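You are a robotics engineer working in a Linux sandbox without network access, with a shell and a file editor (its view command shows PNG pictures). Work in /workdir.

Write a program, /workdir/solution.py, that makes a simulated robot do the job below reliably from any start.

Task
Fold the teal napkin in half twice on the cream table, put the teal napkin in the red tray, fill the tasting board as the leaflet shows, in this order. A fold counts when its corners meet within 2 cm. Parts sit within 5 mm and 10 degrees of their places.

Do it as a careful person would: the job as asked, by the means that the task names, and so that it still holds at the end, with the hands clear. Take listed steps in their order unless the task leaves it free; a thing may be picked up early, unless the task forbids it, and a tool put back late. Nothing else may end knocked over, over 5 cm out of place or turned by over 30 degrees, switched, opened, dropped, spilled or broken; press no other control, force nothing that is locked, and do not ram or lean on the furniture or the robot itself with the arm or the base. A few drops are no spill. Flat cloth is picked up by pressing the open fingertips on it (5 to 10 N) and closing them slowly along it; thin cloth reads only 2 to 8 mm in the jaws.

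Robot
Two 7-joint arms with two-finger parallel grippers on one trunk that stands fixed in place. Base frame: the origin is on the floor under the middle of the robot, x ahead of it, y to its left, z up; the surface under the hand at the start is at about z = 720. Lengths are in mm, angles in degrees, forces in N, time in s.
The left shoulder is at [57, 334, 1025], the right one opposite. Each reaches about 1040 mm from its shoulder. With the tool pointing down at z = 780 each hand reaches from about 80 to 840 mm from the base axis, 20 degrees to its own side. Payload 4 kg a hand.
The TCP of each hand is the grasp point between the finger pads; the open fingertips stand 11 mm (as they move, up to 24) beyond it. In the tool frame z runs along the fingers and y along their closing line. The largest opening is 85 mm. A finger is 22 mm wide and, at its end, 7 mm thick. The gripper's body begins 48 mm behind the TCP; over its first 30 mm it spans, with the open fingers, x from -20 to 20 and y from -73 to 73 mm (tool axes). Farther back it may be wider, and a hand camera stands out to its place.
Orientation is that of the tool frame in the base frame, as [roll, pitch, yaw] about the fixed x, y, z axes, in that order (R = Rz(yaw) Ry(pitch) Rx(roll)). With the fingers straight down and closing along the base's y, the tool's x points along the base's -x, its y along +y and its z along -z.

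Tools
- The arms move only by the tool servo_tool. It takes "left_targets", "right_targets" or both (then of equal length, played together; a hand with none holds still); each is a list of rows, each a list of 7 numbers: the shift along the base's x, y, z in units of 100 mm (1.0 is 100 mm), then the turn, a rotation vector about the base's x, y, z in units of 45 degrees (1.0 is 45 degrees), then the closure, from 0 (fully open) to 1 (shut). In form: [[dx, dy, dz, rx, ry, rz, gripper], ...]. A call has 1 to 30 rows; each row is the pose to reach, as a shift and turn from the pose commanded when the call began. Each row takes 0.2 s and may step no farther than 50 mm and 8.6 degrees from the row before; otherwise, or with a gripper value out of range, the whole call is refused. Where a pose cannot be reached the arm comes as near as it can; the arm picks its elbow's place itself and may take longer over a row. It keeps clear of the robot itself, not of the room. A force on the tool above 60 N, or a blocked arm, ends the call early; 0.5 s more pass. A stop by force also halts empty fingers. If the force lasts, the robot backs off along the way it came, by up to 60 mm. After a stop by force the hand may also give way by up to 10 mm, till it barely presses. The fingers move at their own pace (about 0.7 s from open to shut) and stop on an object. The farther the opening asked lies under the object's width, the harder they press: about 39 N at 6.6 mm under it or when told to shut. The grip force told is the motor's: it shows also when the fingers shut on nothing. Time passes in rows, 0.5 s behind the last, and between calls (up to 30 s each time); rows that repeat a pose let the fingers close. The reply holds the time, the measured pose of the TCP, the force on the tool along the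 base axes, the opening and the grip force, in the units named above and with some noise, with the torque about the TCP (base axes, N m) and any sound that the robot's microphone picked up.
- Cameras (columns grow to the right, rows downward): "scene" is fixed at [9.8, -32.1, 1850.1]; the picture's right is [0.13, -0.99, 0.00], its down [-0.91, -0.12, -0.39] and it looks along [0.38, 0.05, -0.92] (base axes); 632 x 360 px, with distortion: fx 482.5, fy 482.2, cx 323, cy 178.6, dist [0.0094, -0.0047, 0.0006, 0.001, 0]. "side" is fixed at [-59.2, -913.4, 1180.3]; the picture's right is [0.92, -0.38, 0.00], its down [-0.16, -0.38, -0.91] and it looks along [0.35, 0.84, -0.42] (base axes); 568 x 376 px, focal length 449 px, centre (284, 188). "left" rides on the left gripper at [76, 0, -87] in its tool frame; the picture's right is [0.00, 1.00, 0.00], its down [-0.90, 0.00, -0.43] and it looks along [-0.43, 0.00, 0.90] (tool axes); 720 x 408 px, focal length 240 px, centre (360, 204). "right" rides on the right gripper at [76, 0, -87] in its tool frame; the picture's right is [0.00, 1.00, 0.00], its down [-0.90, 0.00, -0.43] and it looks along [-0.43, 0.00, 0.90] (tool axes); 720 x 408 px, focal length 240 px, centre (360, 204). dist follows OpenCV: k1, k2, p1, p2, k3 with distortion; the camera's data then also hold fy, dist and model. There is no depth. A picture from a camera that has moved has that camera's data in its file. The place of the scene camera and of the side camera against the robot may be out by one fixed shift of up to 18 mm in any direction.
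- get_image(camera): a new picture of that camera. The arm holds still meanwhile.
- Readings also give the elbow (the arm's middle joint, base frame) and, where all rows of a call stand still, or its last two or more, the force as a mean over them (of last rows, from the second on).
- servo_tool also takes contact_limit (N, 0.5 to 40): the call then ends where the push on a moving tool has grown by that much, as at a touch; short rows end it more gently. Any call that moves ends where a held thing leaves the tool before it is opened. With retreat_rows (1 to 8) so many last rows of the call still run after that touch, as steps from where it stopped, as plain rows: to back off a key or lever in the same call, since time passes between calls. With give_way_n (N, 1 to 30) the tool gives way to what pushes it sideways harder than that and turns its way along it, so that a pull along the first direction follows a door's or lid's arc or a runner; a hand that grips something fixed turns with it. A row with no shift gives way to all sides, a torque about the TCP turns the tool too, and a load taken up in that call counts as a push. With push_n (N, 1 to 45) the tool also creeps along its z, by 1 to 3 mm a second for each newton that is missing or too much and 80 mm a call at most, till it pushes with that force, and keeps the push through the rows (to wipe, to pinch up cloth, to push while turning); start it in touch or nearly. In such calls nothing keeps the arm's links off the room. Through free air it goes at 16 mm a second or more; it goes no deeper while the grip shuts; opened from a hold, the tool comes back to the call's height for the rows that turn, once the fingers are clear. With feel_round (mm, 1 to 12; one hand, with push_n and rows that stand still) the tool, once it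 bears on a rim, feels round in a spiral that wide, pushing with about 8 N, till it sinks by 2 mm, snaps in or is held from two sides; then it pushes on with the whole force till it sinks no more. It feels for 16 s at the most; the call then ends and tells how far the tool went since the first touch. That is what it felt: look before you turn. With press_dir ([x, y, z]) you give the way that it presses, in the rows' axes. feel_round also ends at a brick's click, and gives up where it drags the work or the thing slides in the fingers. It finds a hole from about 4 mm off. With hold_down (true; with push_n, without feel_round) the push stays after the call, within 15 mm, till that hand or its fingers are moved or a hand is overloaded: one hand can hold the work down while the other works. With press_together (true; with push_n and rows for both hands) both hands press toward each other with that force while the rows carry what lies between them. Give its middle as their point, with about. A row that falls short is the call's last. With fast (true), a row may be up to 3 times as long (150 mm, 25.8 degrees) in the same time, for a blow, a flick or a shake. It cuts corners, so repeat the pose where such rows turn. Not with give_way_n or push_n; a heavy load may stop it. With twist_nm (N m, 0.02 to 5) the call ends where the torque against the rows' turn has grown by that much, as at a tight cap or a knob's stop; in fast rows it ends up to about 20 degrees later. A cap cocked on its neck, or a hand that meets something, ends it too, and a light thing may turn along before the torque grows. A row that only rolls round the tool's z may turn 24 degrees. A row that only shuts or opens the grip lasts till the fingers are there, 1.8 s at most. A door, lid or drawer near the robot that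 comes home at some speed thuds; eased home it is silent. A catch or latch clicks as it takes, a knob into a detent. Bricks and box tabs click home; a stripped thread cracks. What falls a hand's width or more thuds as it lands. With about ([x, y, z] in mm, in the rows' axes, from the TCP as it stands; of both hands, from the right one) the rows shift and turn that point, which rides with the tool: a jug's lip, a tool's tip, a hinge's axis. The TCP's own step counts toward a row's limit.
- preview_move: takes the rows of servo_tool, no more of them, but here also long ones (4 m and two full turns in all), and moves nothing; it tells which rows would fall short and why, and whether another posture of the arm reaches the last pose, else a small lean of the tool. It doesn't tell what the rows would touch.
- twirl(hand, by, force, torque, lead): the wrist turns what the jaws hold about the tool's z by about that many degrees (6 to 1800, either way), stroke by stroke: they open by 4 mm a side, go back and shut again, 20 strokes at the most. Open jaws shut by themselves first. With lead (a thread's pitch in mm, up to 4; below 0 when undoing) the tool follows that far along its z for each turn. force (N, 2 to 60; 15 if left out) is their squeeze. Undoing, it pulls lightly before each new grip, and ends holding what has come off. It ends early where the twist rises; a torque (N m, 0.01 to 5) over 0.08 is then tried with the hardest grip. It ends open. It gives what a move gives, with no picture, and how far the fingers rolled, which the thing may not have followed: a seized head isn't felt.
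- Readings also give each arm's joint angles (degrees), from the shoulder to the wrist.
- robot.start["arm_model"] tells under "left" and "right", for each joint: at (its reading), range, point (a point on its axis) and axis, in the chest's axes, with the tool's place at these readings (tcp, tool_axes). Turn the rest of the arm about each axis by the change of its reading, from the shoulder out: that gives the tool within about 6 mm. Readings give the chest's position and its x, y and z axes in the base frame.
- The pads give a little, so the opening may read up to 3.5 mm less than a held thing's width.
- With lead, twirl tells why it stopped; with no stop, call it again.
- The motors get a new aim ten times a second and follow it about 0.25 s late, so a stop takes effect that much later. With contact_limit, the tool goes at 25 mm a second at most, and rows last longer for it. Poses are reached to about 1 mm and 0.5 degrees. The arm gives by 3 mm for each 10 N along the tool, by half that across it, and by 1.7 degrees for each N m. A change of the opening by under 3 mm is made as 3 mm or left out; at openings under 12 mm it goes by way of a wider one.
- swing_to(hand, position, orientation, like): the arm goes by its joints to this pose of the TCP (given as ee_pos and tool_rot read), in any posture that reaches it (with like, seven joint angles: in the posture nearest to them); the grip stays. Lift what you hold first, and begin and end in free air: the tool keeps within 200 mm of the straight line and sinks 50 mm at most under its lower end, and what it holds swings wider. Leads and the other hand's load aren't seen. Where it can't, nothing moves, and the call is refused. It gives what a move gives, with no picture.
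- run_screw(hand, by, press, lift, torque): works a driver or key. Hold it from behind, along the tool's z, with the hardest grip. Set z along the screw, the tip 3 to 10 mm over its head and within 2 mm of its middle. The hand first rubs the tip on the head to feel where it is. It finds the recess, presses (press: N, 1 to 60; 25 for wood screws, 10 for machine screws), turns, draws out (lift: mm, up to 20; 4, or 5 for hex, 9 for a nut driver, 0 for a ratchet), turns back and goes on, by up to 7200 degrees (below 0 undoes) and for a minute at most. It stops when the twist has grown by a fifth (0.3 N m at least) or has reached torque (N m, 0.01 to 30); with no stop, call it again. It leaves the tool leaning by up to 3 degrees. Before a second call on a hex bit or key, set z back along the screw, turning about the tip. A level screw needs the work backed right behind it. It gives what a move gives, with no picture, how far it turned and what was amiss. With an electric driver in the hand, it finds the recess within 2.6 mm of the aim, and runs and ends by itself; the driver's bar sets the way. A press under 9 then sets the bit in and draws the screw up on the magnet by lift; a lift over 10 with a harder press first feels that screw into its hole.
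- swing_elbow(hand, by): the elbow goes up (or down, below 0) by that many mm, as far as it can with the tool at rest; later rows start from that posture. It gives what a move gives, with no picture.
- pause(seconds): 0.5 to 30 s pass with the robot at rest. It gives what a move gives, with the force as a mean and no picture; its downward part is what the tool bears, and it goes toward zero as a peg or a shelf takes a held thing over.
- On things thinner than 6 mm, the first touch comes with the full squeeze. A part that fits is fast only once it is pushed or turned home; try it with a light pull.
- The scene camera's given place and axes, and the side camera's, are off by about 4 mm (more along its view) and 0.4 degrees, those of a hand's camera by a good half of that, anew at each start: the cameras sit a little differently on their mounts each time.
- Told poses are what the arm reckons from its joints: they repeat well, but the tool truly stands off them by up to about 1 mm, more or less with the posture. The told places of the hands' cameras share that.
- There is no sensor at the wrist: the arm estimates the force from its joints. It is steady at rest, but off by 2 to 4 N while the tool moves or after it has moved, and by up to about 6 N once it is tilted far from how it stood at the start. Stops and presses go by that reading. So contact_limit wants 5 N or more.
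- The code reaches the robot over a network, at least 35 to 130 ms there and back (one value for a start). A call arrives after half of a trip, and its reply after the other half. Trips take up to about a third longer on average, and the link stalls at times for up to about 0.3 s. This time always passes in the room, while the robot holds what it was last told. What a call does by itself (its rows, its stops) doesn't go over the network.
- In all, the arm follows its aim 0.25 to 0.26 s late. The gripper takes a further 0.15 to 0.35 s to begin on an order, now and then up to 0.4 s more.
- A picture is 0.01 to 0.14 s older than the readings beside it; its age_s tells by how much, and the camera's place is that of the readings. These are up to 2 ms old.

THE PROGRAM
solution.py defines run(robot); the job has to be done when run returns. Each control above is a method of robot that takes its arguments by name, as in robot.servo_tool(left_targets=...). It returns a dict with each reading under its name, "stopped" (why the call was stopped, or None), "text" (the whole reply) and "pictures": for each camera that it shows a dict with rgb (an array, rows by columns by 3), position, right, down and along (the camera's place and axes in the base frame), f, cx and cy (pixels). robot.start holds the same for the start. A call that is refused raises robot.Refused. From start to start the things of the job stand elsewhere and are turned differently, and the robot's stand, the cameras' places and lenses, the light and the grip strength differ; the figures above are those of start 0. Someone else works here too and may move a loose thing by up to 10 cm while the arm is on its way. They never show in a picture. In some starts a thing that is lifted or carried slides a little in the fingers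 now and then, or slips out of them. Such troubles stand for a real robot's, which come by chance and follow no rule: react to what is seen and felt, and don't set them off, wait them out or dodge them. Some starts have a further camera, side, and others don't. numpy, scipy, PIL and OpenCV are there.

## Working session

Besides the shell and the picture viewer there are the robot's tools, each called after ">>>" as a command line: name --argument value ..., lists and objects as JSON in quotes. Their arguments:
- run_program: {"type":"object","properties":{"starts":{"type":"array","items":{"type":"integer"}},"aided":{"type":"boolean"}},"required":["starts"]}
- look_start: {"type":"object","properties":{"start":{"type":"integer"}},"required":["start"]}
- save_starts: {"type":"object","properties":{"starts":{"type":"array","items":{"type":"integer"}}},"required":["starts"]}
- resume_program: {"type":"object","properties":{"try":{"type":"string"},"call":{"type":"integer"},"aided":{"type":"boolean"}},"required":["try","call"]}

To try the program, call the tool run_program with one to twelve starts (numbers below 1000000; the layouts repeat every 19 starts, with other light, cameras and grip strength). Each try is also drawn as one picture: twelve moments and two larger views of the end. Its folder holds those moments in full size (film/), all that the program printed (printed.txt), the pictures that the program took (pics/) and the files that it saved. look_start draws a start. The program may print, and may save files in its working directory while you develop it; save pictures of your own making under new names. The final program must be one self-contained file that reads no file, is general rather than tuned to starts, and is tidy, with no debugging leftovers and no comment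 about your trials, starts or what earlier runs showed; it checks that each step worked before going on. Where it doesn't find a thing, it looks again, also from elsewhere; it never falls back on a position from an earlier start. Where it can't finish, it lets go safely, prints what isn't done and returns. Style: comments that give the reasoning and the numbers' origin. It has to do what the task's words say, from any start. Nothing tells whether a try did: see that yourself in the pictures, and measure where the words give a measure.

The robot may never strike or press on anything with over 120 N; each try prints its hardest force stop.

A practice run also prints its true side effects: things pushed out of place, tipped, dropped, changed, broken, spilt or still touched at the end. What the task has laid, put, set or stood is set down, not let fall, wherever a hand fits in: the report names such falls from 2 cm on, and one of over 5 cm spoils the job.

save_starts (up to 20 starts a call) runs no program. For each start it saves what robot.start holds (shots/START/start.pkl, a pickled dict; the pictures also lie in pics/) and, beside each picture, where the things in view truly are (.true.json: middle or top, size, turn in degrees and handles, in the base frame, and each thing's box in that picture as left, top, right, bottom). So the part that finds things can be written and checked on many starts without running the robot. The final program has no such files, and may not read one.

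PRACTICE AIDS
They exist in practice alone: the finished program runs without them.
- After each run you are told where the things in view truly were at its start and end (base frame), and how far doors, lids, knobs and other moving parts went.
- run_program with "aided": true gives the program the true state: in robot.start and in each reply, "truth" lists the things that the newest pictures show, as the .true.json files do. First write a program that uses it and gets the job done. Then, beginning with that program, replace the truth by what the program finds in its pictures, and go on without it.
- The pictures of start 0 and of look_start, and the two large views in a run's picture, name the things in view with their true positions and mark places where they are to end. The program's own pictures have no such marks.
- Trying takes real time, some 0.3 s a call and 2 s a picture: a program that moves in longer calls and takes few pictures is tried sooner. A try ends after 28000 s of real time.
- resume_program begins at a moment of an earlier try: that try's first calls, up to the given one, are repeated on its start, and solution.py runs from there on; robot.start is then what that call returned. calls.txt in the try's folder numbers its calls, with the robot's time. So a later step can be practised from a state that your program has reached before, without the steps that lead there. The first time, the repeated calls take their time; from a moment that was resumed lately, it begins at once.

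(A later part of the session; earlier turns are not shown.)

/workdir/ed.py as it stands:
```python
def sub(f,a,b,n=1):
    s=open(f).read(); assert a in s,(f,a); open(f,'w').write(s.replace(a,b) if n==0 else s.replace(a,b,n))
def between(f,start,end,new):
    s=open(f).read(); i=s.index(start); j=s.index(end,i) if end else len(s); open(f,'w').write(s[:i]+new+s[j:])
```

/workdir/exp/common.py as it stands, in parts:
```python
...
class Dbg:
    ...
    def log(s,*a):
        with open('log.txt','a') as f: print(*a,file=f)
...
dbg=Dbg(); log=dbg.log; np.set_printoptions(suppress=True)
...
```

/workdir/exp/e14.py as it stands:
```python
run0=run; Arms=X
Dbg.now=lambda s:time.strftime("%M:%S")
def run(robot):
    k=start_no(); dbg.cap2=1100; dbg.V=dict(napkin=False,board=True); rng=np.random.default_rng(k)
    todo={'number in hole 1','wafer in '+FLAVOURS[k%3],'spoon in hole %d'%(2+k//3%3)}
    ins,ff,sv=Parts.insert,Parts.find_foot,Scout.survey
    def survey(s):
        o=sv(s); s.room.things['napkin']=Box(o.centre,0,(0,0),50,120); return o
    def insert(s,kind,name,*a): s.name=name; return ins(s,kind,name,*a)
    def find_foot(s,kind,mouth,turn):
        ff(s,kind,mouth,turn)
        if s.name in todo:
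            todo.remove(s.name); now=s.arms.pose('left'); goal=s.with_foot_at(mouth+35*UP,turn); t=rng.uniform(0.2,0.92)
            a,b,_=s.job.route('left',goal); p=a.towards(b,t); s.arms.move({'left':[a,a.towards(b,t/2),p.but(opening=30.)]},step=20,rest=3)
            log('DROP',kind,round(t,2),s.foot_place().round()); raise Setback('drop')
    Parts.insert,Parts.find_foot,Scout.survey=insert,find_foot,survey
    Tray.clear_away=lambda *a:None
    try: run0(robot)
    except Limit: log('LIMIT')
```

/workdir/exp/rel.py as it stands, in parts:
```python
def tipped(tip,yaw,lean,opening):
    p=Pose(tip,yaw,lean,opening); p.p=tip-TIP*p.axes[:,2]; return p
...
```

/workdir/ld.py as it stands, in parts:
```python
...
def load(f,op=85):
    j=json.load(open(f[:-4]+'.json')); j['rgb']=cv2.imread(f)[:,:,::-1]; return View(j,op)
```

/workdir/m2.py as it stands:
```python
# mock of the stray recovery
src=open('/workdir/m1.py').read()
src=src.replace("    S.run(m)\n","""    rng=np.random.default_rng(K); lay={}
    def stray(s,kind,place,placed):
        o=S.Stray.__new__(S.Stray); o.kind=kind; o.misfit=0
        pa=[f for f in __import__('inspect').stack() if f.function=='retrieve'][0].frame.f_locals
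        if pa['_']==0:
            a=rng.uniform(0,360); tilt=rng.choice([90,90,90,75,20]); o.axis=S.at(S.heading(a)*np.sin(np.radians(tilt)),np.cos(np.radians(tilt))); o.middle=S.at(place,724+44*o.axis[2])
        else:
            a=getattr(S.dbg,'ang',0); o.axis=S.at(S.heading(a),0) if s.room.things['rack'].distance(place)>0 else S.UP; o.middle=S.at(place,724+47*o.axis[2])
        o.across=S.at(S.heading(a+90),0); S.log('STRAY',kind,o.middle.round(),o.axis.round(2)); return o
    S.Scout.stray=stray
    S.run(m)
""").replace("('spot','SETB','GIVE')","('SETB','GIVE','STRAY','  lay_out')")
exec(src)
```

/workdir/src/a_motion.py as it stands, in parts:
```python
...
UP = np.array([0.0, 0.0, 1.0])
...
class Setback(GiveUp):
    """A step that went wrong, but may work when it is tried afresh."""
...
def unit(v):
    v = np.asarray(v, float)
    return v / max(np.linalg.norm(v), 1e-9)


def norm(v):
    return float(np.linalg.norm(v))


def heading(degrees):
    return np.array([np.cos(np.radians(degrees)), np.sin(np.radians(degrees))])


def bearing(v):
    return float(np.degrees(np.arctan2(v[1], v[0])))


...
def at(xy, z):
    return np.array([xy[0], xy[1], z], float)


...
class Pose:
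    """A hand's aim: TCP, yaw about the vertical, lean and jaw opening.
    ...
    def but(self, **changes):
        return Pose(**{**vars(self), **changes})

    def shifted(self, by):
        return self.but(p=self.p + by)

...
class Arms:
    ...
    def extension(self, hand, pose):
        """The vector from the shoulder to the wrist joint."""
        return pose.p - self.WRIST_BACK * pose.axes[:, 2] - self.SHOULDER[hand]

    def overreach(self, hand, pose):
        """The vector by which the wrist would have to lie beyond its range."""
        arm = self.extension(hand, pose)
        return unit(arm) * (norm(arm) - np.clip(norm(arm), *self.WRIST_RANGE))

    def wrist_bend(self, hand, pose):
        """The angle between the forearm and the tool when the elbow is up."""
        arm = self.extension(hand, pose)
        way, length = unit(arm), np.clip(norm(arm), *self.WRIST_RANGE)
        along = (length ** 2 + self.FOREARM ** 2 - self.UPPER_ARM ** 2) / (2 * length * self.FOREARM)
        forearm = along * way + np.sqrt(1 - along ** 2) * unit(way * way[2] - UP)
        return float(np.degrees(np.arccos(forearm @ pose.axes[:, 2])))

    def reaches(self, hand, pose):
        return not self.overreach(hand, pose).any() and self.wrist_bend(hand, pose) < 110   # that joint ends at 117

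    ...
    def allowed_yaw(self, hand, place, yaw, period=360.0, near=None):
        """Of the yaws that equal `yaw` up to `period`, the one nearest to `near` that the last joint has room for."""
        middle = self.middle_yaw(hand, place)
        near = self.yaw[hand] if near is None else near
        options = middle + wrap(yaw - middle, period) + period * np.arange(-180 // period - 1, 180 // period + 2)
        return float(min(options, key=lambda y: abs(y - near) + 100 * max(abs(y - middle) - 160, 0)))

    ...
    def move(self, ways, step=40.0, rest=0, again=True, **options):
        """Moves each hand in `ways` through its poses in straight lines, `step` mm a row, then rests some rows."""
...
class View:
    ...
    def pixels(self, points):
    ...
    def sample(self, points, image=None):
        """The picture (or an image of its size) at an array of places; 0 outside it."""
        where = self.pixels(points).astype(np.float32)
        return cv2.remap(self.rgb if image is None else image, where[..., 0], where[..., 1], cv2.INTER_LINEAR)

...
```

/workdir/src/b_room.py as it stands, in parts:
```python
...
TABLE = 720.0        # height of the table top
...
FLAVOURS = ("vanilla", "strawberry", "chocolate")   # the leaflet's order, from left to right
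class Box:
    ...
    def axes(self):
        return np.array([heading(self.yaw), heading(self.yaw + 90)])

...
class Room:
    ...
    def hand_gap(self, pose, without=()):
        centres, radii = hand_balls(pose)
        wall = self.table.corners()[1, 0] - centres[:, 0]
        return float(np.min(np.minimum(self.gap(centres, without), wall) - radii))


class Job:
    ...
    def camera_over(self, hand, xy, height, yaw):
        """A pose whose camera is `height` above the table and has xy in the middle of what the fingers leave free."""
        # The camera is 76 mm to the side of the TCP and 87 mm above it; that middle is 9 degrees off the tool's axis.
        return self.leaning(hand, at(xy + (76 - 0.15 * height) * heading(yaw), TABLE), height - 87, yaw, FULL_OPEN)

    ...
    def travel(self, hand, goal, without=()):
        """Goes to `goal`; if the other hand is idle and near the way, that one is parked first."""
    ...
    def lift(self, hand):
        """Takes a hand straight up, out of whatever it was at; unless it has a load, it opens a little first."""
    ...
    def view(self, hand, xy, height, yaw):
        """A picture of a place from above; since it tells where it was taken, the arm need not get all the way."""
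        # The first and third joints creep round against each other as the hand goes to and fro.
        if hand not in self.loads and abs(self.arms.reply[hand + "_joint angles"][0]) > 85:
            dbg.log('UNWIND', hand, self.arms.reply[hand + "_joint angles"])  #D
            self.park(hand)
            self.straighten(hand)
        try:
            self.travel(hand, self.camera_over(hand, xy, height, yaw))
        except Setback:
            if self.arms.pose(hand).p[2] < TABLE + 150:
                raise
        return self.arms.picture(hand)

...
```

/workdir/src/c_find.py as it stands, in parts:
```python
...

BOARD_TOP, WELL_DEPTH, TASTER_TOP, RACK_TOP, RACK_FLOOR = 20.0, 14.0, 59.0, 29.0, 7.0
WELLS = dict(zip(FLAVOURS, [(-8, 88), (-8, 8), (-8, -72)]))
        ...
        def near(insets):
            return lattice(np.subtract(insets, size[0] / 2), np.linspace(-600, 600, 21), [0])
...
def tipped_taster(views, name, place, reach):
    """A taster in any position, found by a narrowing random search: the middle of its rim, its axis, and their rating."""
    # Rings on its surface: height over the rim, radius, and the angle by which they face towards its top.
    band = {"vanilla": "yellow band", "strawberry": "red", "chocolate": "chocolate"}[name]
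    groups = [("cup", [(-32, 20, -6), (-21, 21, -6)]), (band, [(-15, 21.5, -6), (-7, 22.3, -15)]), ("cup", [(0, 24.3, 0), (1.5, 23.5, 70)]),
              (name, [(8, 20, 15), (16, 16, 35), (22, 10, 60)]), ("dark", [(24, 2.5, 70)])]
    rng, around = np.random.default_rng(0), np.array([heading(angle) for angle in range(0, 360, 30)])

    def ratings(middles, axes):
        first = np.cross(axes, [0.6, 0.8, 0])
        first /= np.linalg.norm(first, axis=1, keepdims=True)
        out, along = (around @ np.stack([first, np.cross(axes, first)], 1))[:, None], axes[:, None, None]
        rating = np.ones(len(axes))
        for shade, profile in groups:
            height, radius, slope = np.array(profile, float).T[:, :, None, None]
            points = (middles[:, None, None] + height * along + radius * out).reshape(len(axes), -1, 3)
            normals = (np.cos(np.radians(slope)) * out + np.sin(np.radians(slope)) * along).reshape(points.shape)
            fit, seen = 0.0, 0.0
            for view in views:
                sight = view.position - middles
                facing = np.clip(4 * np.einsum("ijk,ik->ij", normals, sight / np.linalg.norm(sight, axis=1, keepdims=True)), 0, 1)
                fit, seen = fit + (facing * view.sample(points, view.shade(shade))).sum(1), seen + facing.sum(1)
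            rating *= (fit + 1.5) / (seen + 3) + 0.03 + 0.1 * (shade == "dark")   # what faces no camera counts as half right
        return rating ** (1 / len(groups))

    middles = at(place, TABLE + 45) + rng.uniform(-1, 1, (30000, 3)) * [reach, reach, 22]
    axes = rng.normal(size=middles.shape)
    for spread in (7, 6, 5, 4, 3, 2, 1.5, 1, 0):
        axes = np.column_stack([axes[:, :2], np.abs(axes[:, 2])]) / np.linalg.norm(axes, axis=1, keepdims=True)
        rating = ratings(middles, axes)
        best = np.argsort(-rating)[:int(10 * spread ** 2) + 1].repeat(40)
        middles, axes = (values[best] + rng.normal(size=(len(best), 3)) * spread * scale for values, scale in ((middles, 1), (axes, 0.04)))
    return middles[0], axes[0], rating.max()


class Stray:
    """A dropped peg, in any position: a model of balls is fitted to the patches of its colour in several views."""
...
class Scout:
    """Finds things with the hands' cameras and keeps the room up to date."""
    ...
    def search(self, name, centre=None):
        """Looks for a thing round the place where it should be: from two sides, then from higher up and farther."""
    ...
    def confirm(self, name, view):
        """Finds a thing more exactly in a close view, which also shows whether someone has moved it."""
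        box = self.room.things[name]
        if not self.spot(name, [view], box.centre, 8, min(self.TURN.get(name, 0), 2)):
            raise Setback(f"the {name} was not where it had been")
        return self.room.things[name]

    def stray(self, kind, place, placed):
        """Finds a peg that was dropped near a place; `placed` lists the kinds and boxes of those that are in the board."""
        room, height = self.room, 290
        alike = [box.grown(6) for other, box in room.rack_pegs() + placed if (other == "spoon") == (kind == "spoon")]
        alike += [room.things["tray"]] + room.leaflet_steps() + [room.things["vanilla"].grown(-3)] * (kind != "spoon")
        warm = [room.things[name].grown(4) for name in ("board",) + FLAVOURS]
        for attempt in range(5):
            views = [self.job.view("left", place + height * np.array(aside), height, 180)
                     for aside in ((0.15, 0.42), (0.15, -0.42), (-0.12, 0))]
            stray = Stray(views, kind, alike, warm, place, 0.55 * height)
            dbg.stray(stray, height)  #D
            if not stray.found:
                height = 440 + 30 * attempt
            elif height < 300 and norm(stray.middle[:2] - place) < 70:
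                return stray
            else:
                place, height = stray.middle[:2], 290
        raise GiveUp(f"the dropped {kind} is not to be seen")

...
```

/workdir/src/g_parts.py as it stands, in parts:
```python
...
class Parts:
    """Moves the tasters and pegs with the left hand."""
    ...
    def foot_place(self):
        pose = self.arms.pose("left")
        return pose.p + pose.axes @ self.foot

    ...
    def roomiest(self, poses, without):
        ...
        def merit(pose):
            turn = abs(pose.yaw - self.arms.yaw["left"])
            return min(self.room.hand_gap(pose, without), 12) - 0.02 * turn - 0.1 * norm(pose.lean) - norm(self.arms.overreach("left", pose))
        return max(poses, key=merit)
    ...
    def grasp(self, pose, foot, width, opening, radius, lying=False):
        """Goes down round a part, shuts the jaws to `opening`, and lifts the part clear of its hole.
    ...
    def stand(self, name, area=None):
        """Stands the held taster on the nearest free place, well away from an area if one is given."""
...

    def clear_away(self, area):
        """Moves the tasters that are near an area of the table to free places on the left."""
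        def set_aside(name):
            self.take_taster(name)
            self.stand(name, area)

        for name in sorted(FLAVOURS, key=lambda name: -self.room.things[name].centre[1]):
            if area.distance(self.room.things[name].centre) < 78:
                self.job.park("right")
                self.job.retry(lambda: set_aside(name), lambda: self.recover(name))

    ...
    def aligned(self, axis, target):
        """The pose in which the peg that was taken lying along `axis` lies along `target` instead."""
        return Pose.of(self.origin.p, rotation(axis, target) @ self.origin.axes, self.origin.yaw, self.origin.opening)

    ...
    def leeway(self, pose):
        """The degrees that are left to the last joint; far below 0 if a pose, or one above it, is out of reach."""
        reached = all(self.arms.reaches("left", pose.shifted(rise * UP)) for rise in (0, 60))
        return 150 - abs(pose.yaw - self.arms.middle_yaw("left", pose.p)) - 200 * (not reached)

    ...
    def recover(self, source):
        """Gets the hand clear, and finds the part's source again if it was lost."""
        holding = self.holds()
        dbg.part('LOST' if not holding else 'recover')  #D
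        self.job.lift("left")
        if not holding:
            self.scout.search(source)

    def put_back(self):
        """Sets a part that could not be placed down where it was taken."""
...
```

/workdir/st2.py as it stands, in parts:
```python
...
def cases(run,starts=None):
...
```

View /workdir/view/m.png

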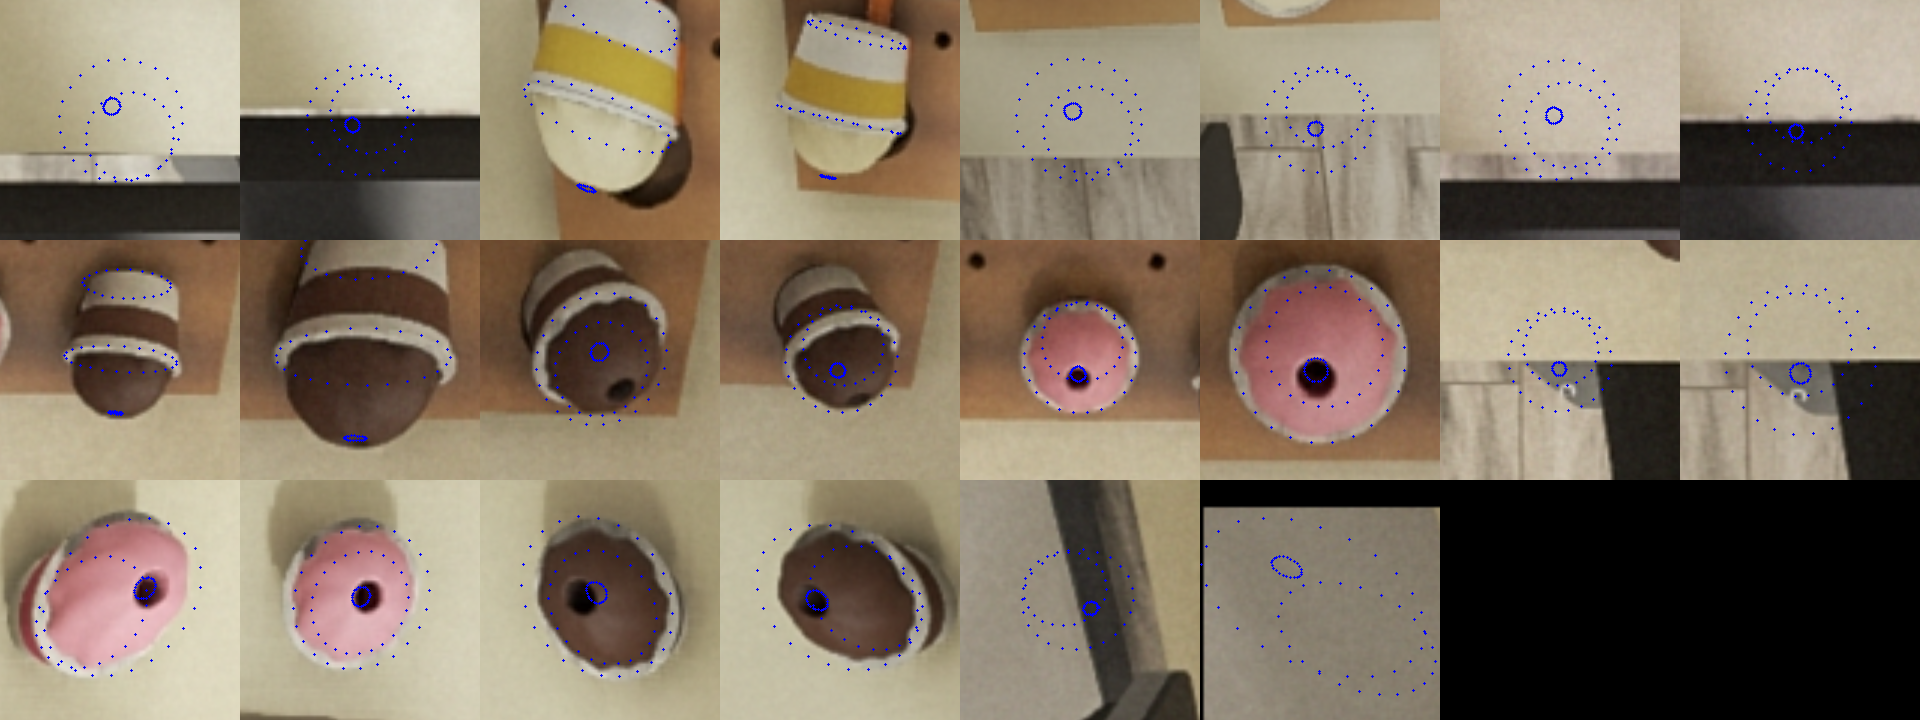

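```bash
cd /workdir && cat > /tmp/e.py <<'E'
from ed import *
between('src/c_find.py','''    groups = [("cup", [(-32''','''    rng, around =''','''    groups = [("cup", [(-32, 20, -6), (-21, 21, -6), (0, 24.3, 0), (1.5, 23.5, 70)]), (band, [(-15, 21.5, -6), (-7, 22.3, -15)]),
              (name, [(8, 20, 15), (16, 16, 35), (22, 10, 60)]), ("dark", [(24, 2.5, 70)])]
''')
sub('src/c_find.py','''(fit + 1.5) / (seen + 3) + 0.03 + 0.1 * (shade == "dark")   # what faces no camera counts as half right''','''fit / (seen + 1.5) + (0.6 if shade == "dark" else 0.01)   # the hole in its top may be out of sight''')
E
PYTHONPATH=. python3 /tmp/e.py && ./build.sh && cat > tt.py <<'E'
from st2 import *
import time
np.set_printoptions(suppress=True)
ims=[]; seen=set()
for c in cases('071'):
    if c['h']>300 or (c['s'],c['kind']) in seen or c['kind']=='number' or c['s'] not in (1950,1954,1955,1960,1952,1958,1959): continue
    L=open(f"runs/071_start{c['s']}/log.txt").read(); b=np.array([float(x) for x in re.findall(r'found board \S+ \[ *(-?\d+)\. +(-?\d+)',L)[0]])
    vs=[load(f,85) for f in c['files']]
    for n in FLAVOURS:
        tr=b+WELLS[n]
        if min(v.sample(at(tr,750)[None,None],v.clear)[0,0] for v in vs)<0.5 or (c['s'],n) in seen: continue
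        seen.add((c['s'],n)); t0=time.time()
        m,a,r=tipped_taster(vs,n,np.add(tr,[20,-20]),110)
        print(len(ims)//2,c['s'],n,'r %.2f'%r,'err',((m-5*a)[:2]-tr).round(1),'z',m[2].round(),'tilt',round(np.degrees(np.arccos(a[2]))),'az',round(bearing(a)),'%.1fs'%(time.time()-t0))
        for v in vs[:2]:
            c_=v.pixels(m); im=cv2.warpAffine(v.rgb[:,:,::-1],np.float32([[3,0,120-3*c_[0]],[0,3,120-3*c_[1]]]),(240,240)); f=lambda p:tuple(int(x) for x in (v.pixels(p)-c_)*3+120)
            u=unit(np.cross(a,[.6,.8,0])); w=np.cross(a,u)
            for h,rr in((0,24.5),(-35,19.5),(24,3)):
                for t in range(0,360,15): cv2.circle(im,f(m+h*a+rr*(np.cos(np.radians(t))*u+np.sin(np.radians(t))*w)),1,(255,0,0),-1)
            ims.append(im)
while len(ims)%8: ims.append(0*im)
cv2.imwrite('view/m.png',np.vstack([np.hstack(ims[i:i+8]) for i in range(0,len(ims),8)]))
E
python3 tt.py
```

```text
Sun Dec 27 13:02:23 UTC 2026
0 1950 vanilla r 0.69 err [27.9 -1.7] z 774.0 tilt 69 az 166 1.8s
1 1950 strawberry r 0.56 err [ 5.9 -5.3] z 761.0 tilt 7 az 3 1.6s
2 1950 chocolate r 0.60 err [-0.2 -5.9] z 755.0 tilt 79 az 26 1.5s
3 1952 vanilla r 0.51 err [-9.5  4.8] z 761.0 tilt 5 az -22 1.6s
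4 1952 strawberry r 0.64 err [-8.1  5. ] z 758.0 tilt 4 az -38 1.9s
5 1952 chocolate r 0.83 err [-7.3  4.6] z 756.0 tilt 3 az -175 2.1s
6 1954 vanilla r 0.40 err [-7.5 66.6] z 818.0 tilt 86 az 29 2.0s
7 1954 strawberry r 0.62 err [-15.7  35.1] z 759.0 tilt 3 az 129 1.8s
8 1954 chocolate r 0.69 err [-10.4  35. ] z 759.0 tilt 8 az 170 1.8s
9 1955 vanilla r 0.47 err [-9.6 31.2] z 783.0 tilt 85 az 30 2.1s
10 1955 strawberry r 0.66 err [3.3 2.2] z 760.0 tilt 3 az 61 2.0s
11 1955 chocolate r 0.74 err [-5.8  0.1] z 764.0 tilt 37 az -158 2.1s
12 1958 vanilla r 0.55 err [-3.6  2.9] z 759.0 tilt 4 az -43 2.0s
13 1958 strawberry r 0.57 err [-3.7  2.9] z 758.0 tilt 6 az -69 2.0s
14 1958 chocolate r 0.83 err [-2.9  1.4] z 757.0 tilt 4 az 143 2.6s
15 1959 vanilla r 0.24 err [ -66.9 -164.5] z 759.0 tilt 90 az -3 2.4s
16 1959 strawberry r 0.59 err [-6.9 -3.2] z 759.0 tilt 1 az 49 2.1s
17 1959 chocolate r 0.70 err [-4.4 -0.7] z 760.0 tilt 9 az -140 2.3s
18 1960 vanilla r 0.67 err [-1.2 13.5] z 766.0 tilt 45 az 178 2.3s
19 1960 strawberry r 0.63 err [ 5.8 12.6] z 759.0 tilt 4 az 106 2.2s
20 1960 chocolate r 0.74 err [ 2.5 13.6] z 759.0 tilt 7 az 177 2.6s
```

View /workdir/view/m.png

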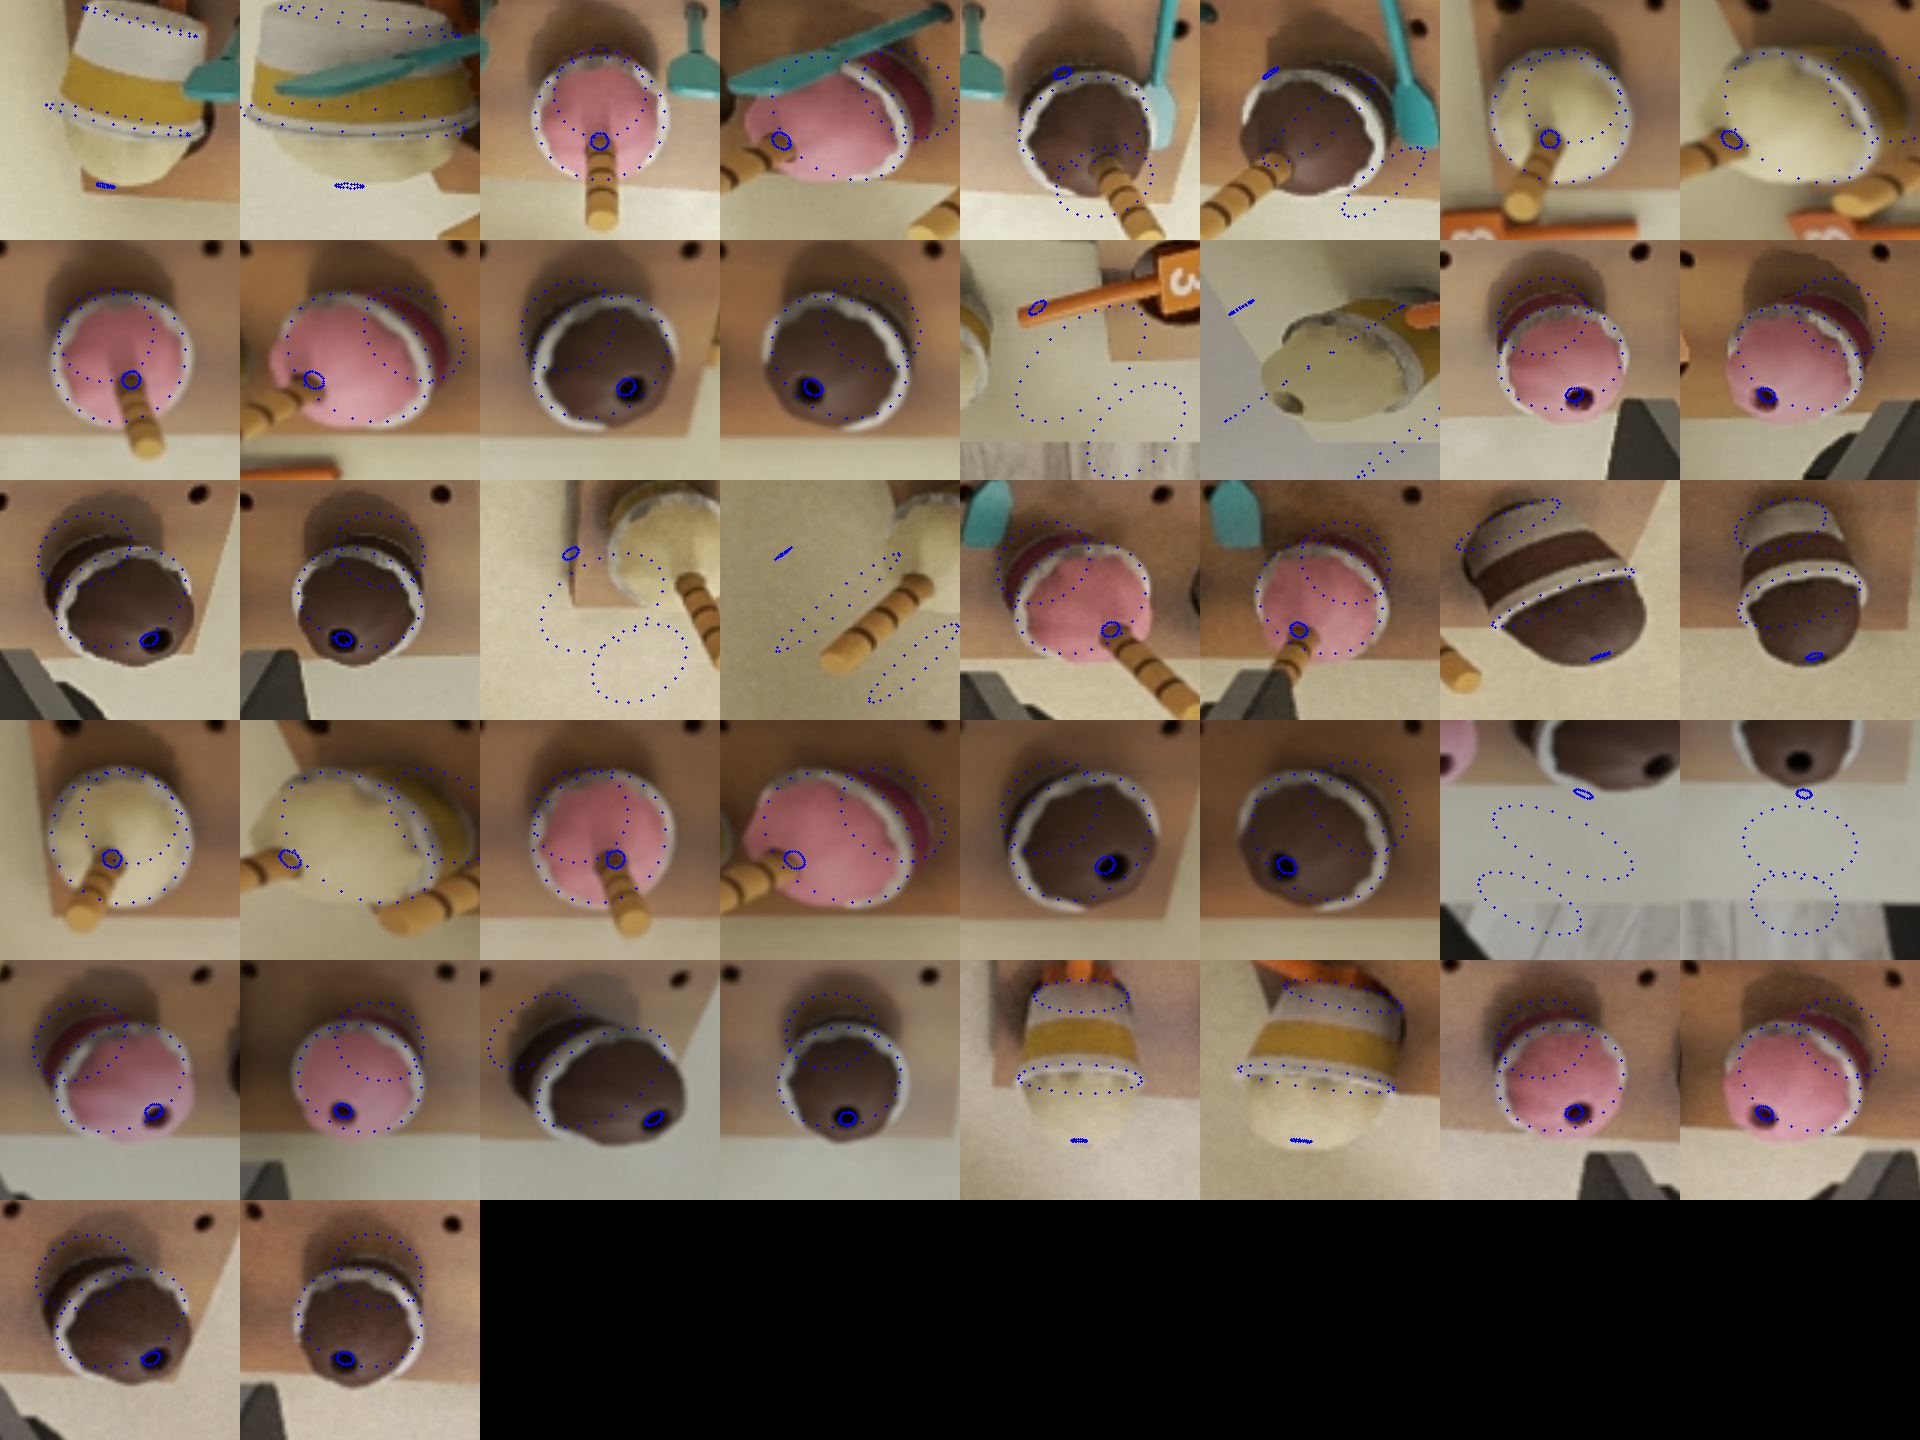

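```bash
cd /workdir && cat > /tmp/e.py <<'E'
from ed import *
between('src/c_find.py','''            views = [self.job.view("left", place + height * np.array(aside), height, 180)''','''            dbg.stray(stray, height)''','''            stray = Stray(self.views_round(place, height), kind, alike, warm, place, 0.55 * height)
''')
sub('src/c_find.py','''    def stray(self, kind, place, placed):''','''    def views_round(self, place, height):
        """Three views of a place from different sides, which together tell heights."""
        return [self.job.view("left", place + height * np.array(aside), height, 180) for aside in ((0.15, 0.45), (0.15, -0.45), (-0.12, 0))]

    def stray(self, kind, place, placed):''')
sub('src/c_find.py','''        rating = ratings(middles, axes)
''','''        rating = ratings(middles, axes) * (np.abs(middles[:, 2] - TABLE - 42) < 22)
''')
sub('src/c_find.py','''middles = at(place, TABLE + 45)''','''middles = at(place, TABLE + 42)''')
sub('src/b_room.py','''        try:
            self.travel(hand, self.camera_over(hand, xy, height, yaw))''','''        while height < 450 and self.room.hand_gap(self.camera_over(hand, xy, height, yaw)) < 15:
            height += 20
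        try:
            self.travel(hand, self.camera_over(hand, xy, height, yaw))''')
sub('src/g_parts.py','''            turn = abs(pose.yaw - self.arms.yaw["left"])
            return min(self.room.hand_gap(pose, without), 12) - 0.02 * turn - 0.1 * norm(pose.lean) - norm(self.arms.overreach("left", pose))''',
'''            # A leaning hand is best off with the arm half stretched.
            turn, strain = abs(pose.yaw - self.arms.yaw["left"]), abs(norm(self.arms.extension("left", pose)) - 520)
            cost = 0.02 * turn + (0.05 + 0.0005 * strain) * norm(pose.lean) + norm(self.arms.overreach("left", pose))
            return min(self.room.hand_gap(pose, without), 12) - cost - max(self.arms.wrist_bend("left", pose) - 108, 0)''')
sub('src/g_parts.py','''    def clear_away(self, area):''','''    def set_upright(self, name):
        """If a taster has tipped, takes it by its rim, the hand leaning by half as much, and stands it on the table."""
        box = self.room.things[name]
        place, self.left_at = box.centre if self.left_at is None else self.left_at, None
        rim, axis, rating = tipped_taster(self.scout.views_round(place, 270), name, place, 110)
        box.centre, tilt = rim[:2] if rating > 0.58 else place, np.degrees(np.arccos(axis[2]))
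        dbg.tipped(name, rim, axis, rating)  #D
        if rating < 0.58 or tilt < 15:
            return

        def merit(pose):
            return min(self.room.hand_gap(pose, [name, "board"]), 10) + min(self.leeway(pose), 0) - 0.1 * abs(norm(pose.lean) - tilt / 2)

        # Beyond 58 degrees the gripper's body would come too near to the table.
        poses = [Pose(rim, self.arms.allowed_yaw("left", rim, bearing(axis) + half), -lean * unit(axis[:2]), 68.0)
                 for half in (0, 180) for lean in np.linspace(max(tilt - 58, 0), min(tilt, 58), 7)]
        pose = max((pose.shifted((TASTER_RIM - self.TASTER_GRIP) * pose.axes[:, 2]) for pose in poses), key=merit)
        self.job.travel("left", pose.shifted(70 * UP), [name])
        self.grasp(pose, rim - TASTER_RIM * axis, 49.5, 45.0, 45, lying=True)
        self.taken = self.aligned(axis, UP)
        self.job.lift("left")
        self.stand(name)

    def clear_away(self, area):''')
sub('src/c_find.py','''BOARD_TOP, WELL_DEPTH, TASTER_TOP, RACK_TOP, RACK_FLOOR = 20.0, 14.0, 59.0, 29.0, 7.0''','''BOARD_TOP, WELL_DEPTH, TASTER_TOP, TASTER_RIM, RACK_TOP, RACK_FLOOR = 20.0, 14.0, 59.0, 35.0, 29.0, 7.0''')
sub('src/g_parts.py','''        box = self.room.things[name]
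        foot = at(box.centre, TABLE + box.height - TASTER_TOP)''','''        box, self.left_at = self.room.things[name], None
        foot = at(box.centre, TABLE + box.height - TASTER_TOP)''')
sub('src/g_parts.py','''        if not holding:
            self.scout.search(source)''','''        if not holding:
            if source in FLAVOURS:
                self.set_upright(source)
            self.scout.search(source)''')
E
PYTHONPATH=. python3 /tmp/e.py; cat >> exp/common.py <<'E'
def _tipped(s,name,rim,axis,r):
    t=s.near(name,rim) if s.a.aided else None; s.cur=name+' taster'
    s.log(s.a.reply['clock'],'#%d'%s.a.n,'TIPPED',name,'r %.2f'%r,rim.round(),'tilt',round(np.degrees(np.arccos(axis[2]))),'az',round(bearing(axis)),*(['err',(rim-5*axis-t['centre']).round(1),'true tilt',t['tilt']] if t else []))
Dbg.tipped=_tipped
E
python3 - <<'E'
from ed import *
sub('exp/e14.py','''    Parts.insert,''','''    ov=Parts.over; todo.add(FLAVOURS[(k+1)%3])
    def over(s,name,foot,height):
        turn=ov(s,name,foot,height)
        if name in todo:
            todo.remove(name); now=s.arms.pose('left'); off=(0,0,5) if k%2 else (95,0,-8)
            ps=[now.shifted(np.add(off,at(rng.normal(size=2)*12,0))).but(lean=42*heading(a)) for a in rng.permutation(12)*30]
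            p=next((p for p in ps if s.arms.reaches('left',p) and s.arms.reaches('left',p.shifted(50*UP)) and s.room.hand_gap(p,[name])>8 and abs(norm(s.arms.extension('left',p))-520)<150),now)
            s.arms.move({'left':[now.shifted(50*UP),p.shifted(50*UP),p,p.but(opening=75.),p.but(opening=75.),p.but(opening=75.),p.but(opening=75.),p.but(opening=75.).shifted(40*UP)]},step=25,rest=3)
            log('DROP',name,s.foot_place().round()); raise Setback('drop')
        return turn
    Parts.over=over
    Parts.insert,''')
E
./build.sh common e14 && cat m1.py && python3 m2.py 1950 1951 1953 1957 2>&1 | tail -70
```

```text
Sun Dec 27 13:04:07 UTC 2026
import sys,os; sys.path.insert(0,'/workdir'); os.makedirs('/tmp/mk_start0',exist_ok=True); os.chdir('/tmp/mk_start0')
import numpy as np, solution as S, mock, ds
O=dict(ni=S.Napkin.__init__,ji=S.Job.__init__,sl=S.Napkin.slide,ff=S.Parts.find_foot,lo=S.Parts.lower,gr=S.Parts.grasp,it=S.Napkin.iron)
for K in map(int,sys.argv[1:]):
    k=K%19; S.start_no=lambda:K; T=ds.full(k)
    print('start',K); open('log.txt','w'); S.dbg.a=None; m=mock.Mock(k); st={}; m.start['truth']=T
    def ini(s,job,t,c): O['ni'](s,job,t,c); st['n']=s
    def ji(s,a,r): O['ji'](s,a,r); st['room']=m.room=r
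    S.Napkin.__init__=ini; S.Job.__init__=ji
    def match(views,room,name,centre,reach,yaw=0,turn=0):
        if name in st['room'].things: return st['room'].things[name],1
        t=ds.named(T,S.dbg.NAMES.get(name,name+' taster')); size,h,r=S.SHAPES[name]
        if not t: return S.Box(st['room'].table.place((194,400)),0,size,h,r),1
        return S.Box(ds.pos(t[0]),S.wrap(t[0]['yaw'],90),size,h,r),1
    S.match=match; S.View.hole=lambda s,mouth,r,w=6:mouth; S.dbg.contrast=0; S.View.peg_end=lambda s,foot,r:foot; S.dbg.band=0; S.rate=lambda *a:np.ones(1); S.LAYER=0.5
    def grasp(s,pose,foot,w,*r,**k): m.part=w; O["gr"](s,pose,foot,w,*r,**k)
    def lower(s,mouth,turn,depth,f=7): return O['lo'](s,mouth,turn,min(depth,12),f)
    S.Parts.grasp=grasp; S.Parts.lower=lower
    heap=ds.pos(ds.named(T,'teal napkin')[0])[:2]+np.array([[0,110],[60,20],[50,-70],[-60,-80],[-70,30]])
    def render(fs):
        n=st.get('n')
        if n is None or n.spot is None: return heap
        sp=n.spot
        if 'first_fold' in fs or 'turn_lengthwise' in fs: st['tr']=st['room'].things['tray'].centre.round()
        if 'fan_out' in fs: st['p']=n.tips('right')[:2]+np.array([[0,0],[70,210],[80,320],[0,400],[-85,315],[-70,190]] if K>=3800 else [[0,0],[-80,200],[-80,260],[(90,-70)[K%2],405],[70,150]] if K%2==0 else [[0,0],[-70,150],[-70,405],[80,260],[80,200]])
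        elif 'tent' in fs and 'look_left' in fs:
            h=n.tips('right')[:2]; st['p']=h+np.array([[0,0],[-234,200],[-40,430],[0,390]])@sp.axes; st['flat']=1
        elif 'take_corner' in fs: pass
        elif 'square_up' in fs or 'first_fold' in fs: st['p']=sp.corners()
        elif 'spread' in fs: st['p']=sp.corners()+[[6,6],[0,0],[-6,-6],[0,0]] if st.get('flat') else st.get('p',heap)
        elif ('second_fold' in fs or 'turn_lengthwise' in fs) and 'fold' not in fs:
            st['p']=S.Box(n.centre,sp.yaw,(146,315),0).corners() if not st.get('slid') else S.Box(n.centre,0,(315,146),0).corners()
        elif n.spine is not None and 'into_tray' in fs and 'folded' in fs and st.get('ironed'): st['p']=S.Box(n.centre,S.bearing(n.spine),(150,150),0).corners()
        elif n.spine is not None: st['p']=S.Box(n.centre,S.bearing(n.spine),(150,150),0).corners()
        return st.get('p',heap)
    def slide(s,*a): O['sl'](s,*a); st['slid']=1
    S.Napkin.slide=slide; m.render=render
    S.run(m)
    t=st['room'].things['tray']; n=st['n']; print('   edge',round(st['room'].near_edge),'tray',t.centre.round(),round(t.yaw),'cleared',st.get('tr'))
    print('  ',[l.strip()[:90] for l in open('log.txt') if l.startswith(('spot','SETB','GIVE'))])
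start 1950
    ROOM left -2 grasp<grasp<take_peg<insert
    ROOM left 1 grasp<grasp<take_by_stem<lay_out<retrieve
    ROOM left 0 grasp<grasp<take_by_stem<lay_out
    ROOM left 2 lower<lower<stand_in_rack<retrieve<take_peg
    ROOM left 2 release<stand_in_rack<retrieve<take_peg<insert
    REACH left 264 travel<take_by_head<retrieve<take_peg
    REACH left 252 grasp<grasp<take_by_head<retrieve
    REACH left 261 travel<find_foot<find_foot
The job is done.
   edge 200 tray [ 534. -298.] 3 cleared None
   ['SETBACK drop', 'STRAY number [386. 424. 724.] [-0.04 -1.    0.  ]', 'lay_out merit 8.8 [-0. -0.]', 'lay_out ease 22.1 [325. 560.] 120', 'STRAY number [325. 560. 724.] [-0.5   0.87  0.  ]', 'SETBACK drop', 'SETBACK drop', 'STRAY wafer [337. 406. 765.] [-0.27  0.21  0.94]', 'SETBACK drop', 'STRAY spoon [405. 201. 724.] [1.   0.08 0.  ]', 'lay_out merit 9.4 [0. 0.]', 'lay_out ease 42.5 [445. 560.] 120', 'STRAY spoon [445. 560. 724.] [-0.5   0.87  0.  ]']
start 1951
    ROOM left -2 grasp<grasp<take_peg<insert
    ROOM left 2 grasp<grasp<take_taster<seat_taster
    ROOM left -11 lower<lower<seat_taster<retry
    ROOM left -14 lower<lower<seat_taster<retry<fill
    ROOM left -0 grasp<grasp<take_by_stem<lay_out<retrieve
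    ROOM left -17 grasp<grasp<take_by_stem<lay_out
    ROOM left 2 release<stand_in_rack<retrieve<take_peg<insert
The job is done.
   edge 200 tray [ 446. -395.] 36 cleared None
   ['SETBACK drop', 'STRAY number [416. 331. 765.] [-0.28  0.2   0.94]', 'SETBACK drop', 'SETBACK drop', 'STRAY wafer [336. 227. 735.] [-0.91  0.31  0.26]', 'lay_out merit -16.7 [-23.   8.]', 'lay_out ease 38.5 [445. 460.] 90', 'STRAY wafer [445. 460. 724.] [0. 1. 0.]', 'SETBACK drop', 'STRAY spoon [437.  89. 724.] [ 0.24 -0.97  0.  ]', 'lay_out merit 9.4 [ 0. -0.]', 'lay_out ease 44.2 [525. 460.] 120', 'STRAY spoon [525. 460. 724.] [-0.5   0.87  0.  ]']
start 1953
    ROOM left -2 grasp<grasp<take_peg<insert
    ROOM left 2 lower<lower<stand_in_rack<retrieve<take_peg
    ROOM left 2 release<stand_in_rack<retrieve<take_peg<insert
    ROOM left 1 grasp<grasp<take_taster<seat_taster
    ROOM left 1 grasp<grasp<take_by_stem<lay_out<retrieve
    ROOM left -7 grasp<grasp<take_by_stem<lay_out
The job is done.
   edge 200 tray [ 582. -417.] -17 cleared None
   ['SETBACK drop', 'STRAY number [429. 310. 735.] [0.53 0.81 0.26]', 'lay_out merit 9.5 [0. 0.]', 'lay_out ease 40.0 [445. 460.] 120', 'STRAY number [445. 460. 724.] [-0.5   0.87  0.  ]', 'SETBACK drop', 'SETBACK drop', 'STRAY wafer [384. 286. 765.] [-0.22 -0.26  0.94]', 'SETBACK drop', 'STRAY spoon [384. 270. 735.] [-0.21 -0.94  0.26]', 'lay_out merit -4.0 [-0. -0.]', 'lay_out ease 43.5 [525. 460.] 120', 'STRAY spoon [525. 460. 724.] [-0.5   0.87  0.  ]']
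start 1957
    ROOM left -2 grasp<grasp<take_peg<insert
    ROOM left 2 grasp<grasp<take_by_stem<lay_out<retrieve
    ROOM left -11 grasp<grasp<take_by_stem<lay_out
    ROOM left -11 release<stand_in_rack<retrieve<take_peg<insert
    ROOM left 2 grasp<grasp<take_taster<seat_taster
    ROOM left -3 lower<lower<seat_taster<retry
    ROOM left -3 lower<lower<seat_taster<retry<fill
The job is done.
   edge 200 tray [ 384. -403.] 6 cleared None
   ['SETBACK drop', 'STRAY number [380. 322. 735.] [ 0.47 -0.84  0.26]', 'lay_out merit -0.7 [  6. -10.]', 'lay_out ease 40.5 [325.  20.] 210', 'STRAY number [325.  20. 724.] [-0.87 -0.5   0.  ]', 'SETBACK drop', 'SETBACK drop', 'STRAY wafer [391. 202. 765.] [0.3  0.16 0.94]', 'SETBACK drop', 'STRAY spoon [415. 177. 724.] [1.  0.1 0. ]', 'lay_out merit 9.4 [-0. -0.]', 'lay_out ease 44.2 [525. 460.] 120', 'STRAY spoon [525. 460. 724.] [-0.5   0.87  0.  ]']
```

```bash
cd /workdir && python3 - <<'E'
from ed import *
sub('m2.py','''    S.Scout.stray=stray
''','''    S.Scout.stray=stray
    def tt(v,name,place,reach):
        a=rng.uniform(0,360); t=np.radians(rng.choice([82,55,35])); return S.at(place,760),S.at(S.heading(a)*np.sin(t),np.cos(t)),0.8
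    S.tipped_taster=tt
''')
sub('m2.py',"'STRAY','  lay_out')","'DROP') or 'TIPPED' in l")
sub('m2.py','''exec(src)''','''exec(src.replace("'TIPPED' in l)","'TIPPED' in l").replace("l.startswith(('SETB','GIVE','DROP')","l.startswith(('SETB','GIVE','DROP'))"))''')
E
python3 m2.py 1950 1951 1953 1957 1958 1960 2>&1 | grep -v "take_peg\|take_by_stem" | cut -c1-420
```

```text
start 1950
    ROOM left -13 travel<over<over
    ROOM left -19 lower<lower<stand<set_upright
    ROOM left -23 lower<lower<stand<set_upright<recover
The job is done.
   edge 200 tray [ 534. -298.] 3 cleared None
   ['DROP number 0.74 [386. 424. 800.]', 'SETBACK drop', 'DROP strawberry [406. 288. 803.]', 'SETBACK drop', '177.8 #122 TIPPED strawberry r 0.80 [406. 288. 760.] tilt 35 az 143 err [-33.4  45.    5.9', 'DROP wafer 0.86 [337. 406. 830.]', 'SETBACK drop', 'DROP spoon 0.55 [405. 201. 800.]', 'SETBACK drop']
start 1951
    ROOM left 1 lower<lower<stand<set_upright<recover
The job is done.
   edge 200 tray [ 446. -395.] 36 cleared None
   ['DROP number 0.49 [416. 331. 800.]', 'SETBACK drop', 'DROP chocolate [309. 124. 816.]', 'SETBACK drop', '148.0 #109 TIPPED chocolate r 0.80 [309. 124. 760.] tilt 55 az 161 err [-140.2   86.8    7', 'DROP wafer 0.87 [336. 227. 820.]', 'SETBACK drop', 'DROP spoon 0.23 [437.  89. 800.]', 'SETBACK drop']
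start 1953
    REACH left 264 grasp<grasp<set_upright<recover<recover
    REACH left 262 grasp<grasp<set_upright<recover
The job is done.
   edge 200 tray [ 582. -417.] -17 cleared None
   ['DROP number 0.31 [429. 310. 800.]', 'SETBACK drop', 'DROP strawberry [306. 226. 816.]', 'SETBACK drop', '177.0 #122 TIPPED strawberry r 0.80 [306. 226. 760.] tilt 35 az -131 err [-72.7 217.4   5.', 'DROP wafer 0.43 [384. 286. 830.]', 'SETBACK drop', 'DROP spoon 0.76 [384. 270. 800.]', 'SETBACK drop']
start 1957
The job is done.
   edge 200 tray [ 384. -403.] 6 cleared None
   ['DROP number 0.8 [380. 322. 800.]', 'SETBACK drop', 'DROP chocolate [273. 178. 816.]', 'SETBACK drop', '198.8 #137 TIPPED chocolate r 0.80 [273. 178. 760.] tilt 35 az 29 err [-195.2 -216.     5.', 'DROP wafer 0.36 [391. 202. 820.]', 'SETBACK drop', 'DROP spoon 0.45 [415. 177. 800.]', 'SETBACK drop']
start 1958
The job is done.
   edge 350 tray [ 736. -493.] -39 cleared None
   ['DROP number 0.26 [584. 258. 800.]', 'SETBACK drop', 'DROP vanilla [567. 295. 803.]', 'SETBACK drop', '113.4 #80 TIPPED vanilla r 0.80 [567. 295. 760.] tilt 35 az 11 err [-14.2 123.    5.9] tru', 'DROP wafer 0.37 [540.  73. 820.]', 'SETBACK drop', 'DROP spoon 0.6 [550. 133. 800.]', 'SETBACK drop']
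start 1960
    ROOM left -2 travel<over<over
    ROOM left -7 lower<lower<stand<set_upright
    ROOM left -16 lower<lower<stand<set_upright<recover
    REACH left 263 grasp<grasp<take_by_head<retrieve
The job is done.
   edge 200 tray [ 440. -415.] -14 cleared None
   ['DROP number 0.85 [375. 328. 800.]', 'SETBACK drop', 'DROP chocolate [389. 126. 803.]', 'SETBACK drop', '202.8 #137 TIPPED chocolate r 0.80 [389. 126. 760.] tilt 82 az -22 err [ -22.6 -281.6    9', 'DROP wafer 0.64 [361. 216. 820.]', 'SETBACK drop', 'DROP spoon 0.45 [415.  97. 800.]', 'SETBACK drop']
```

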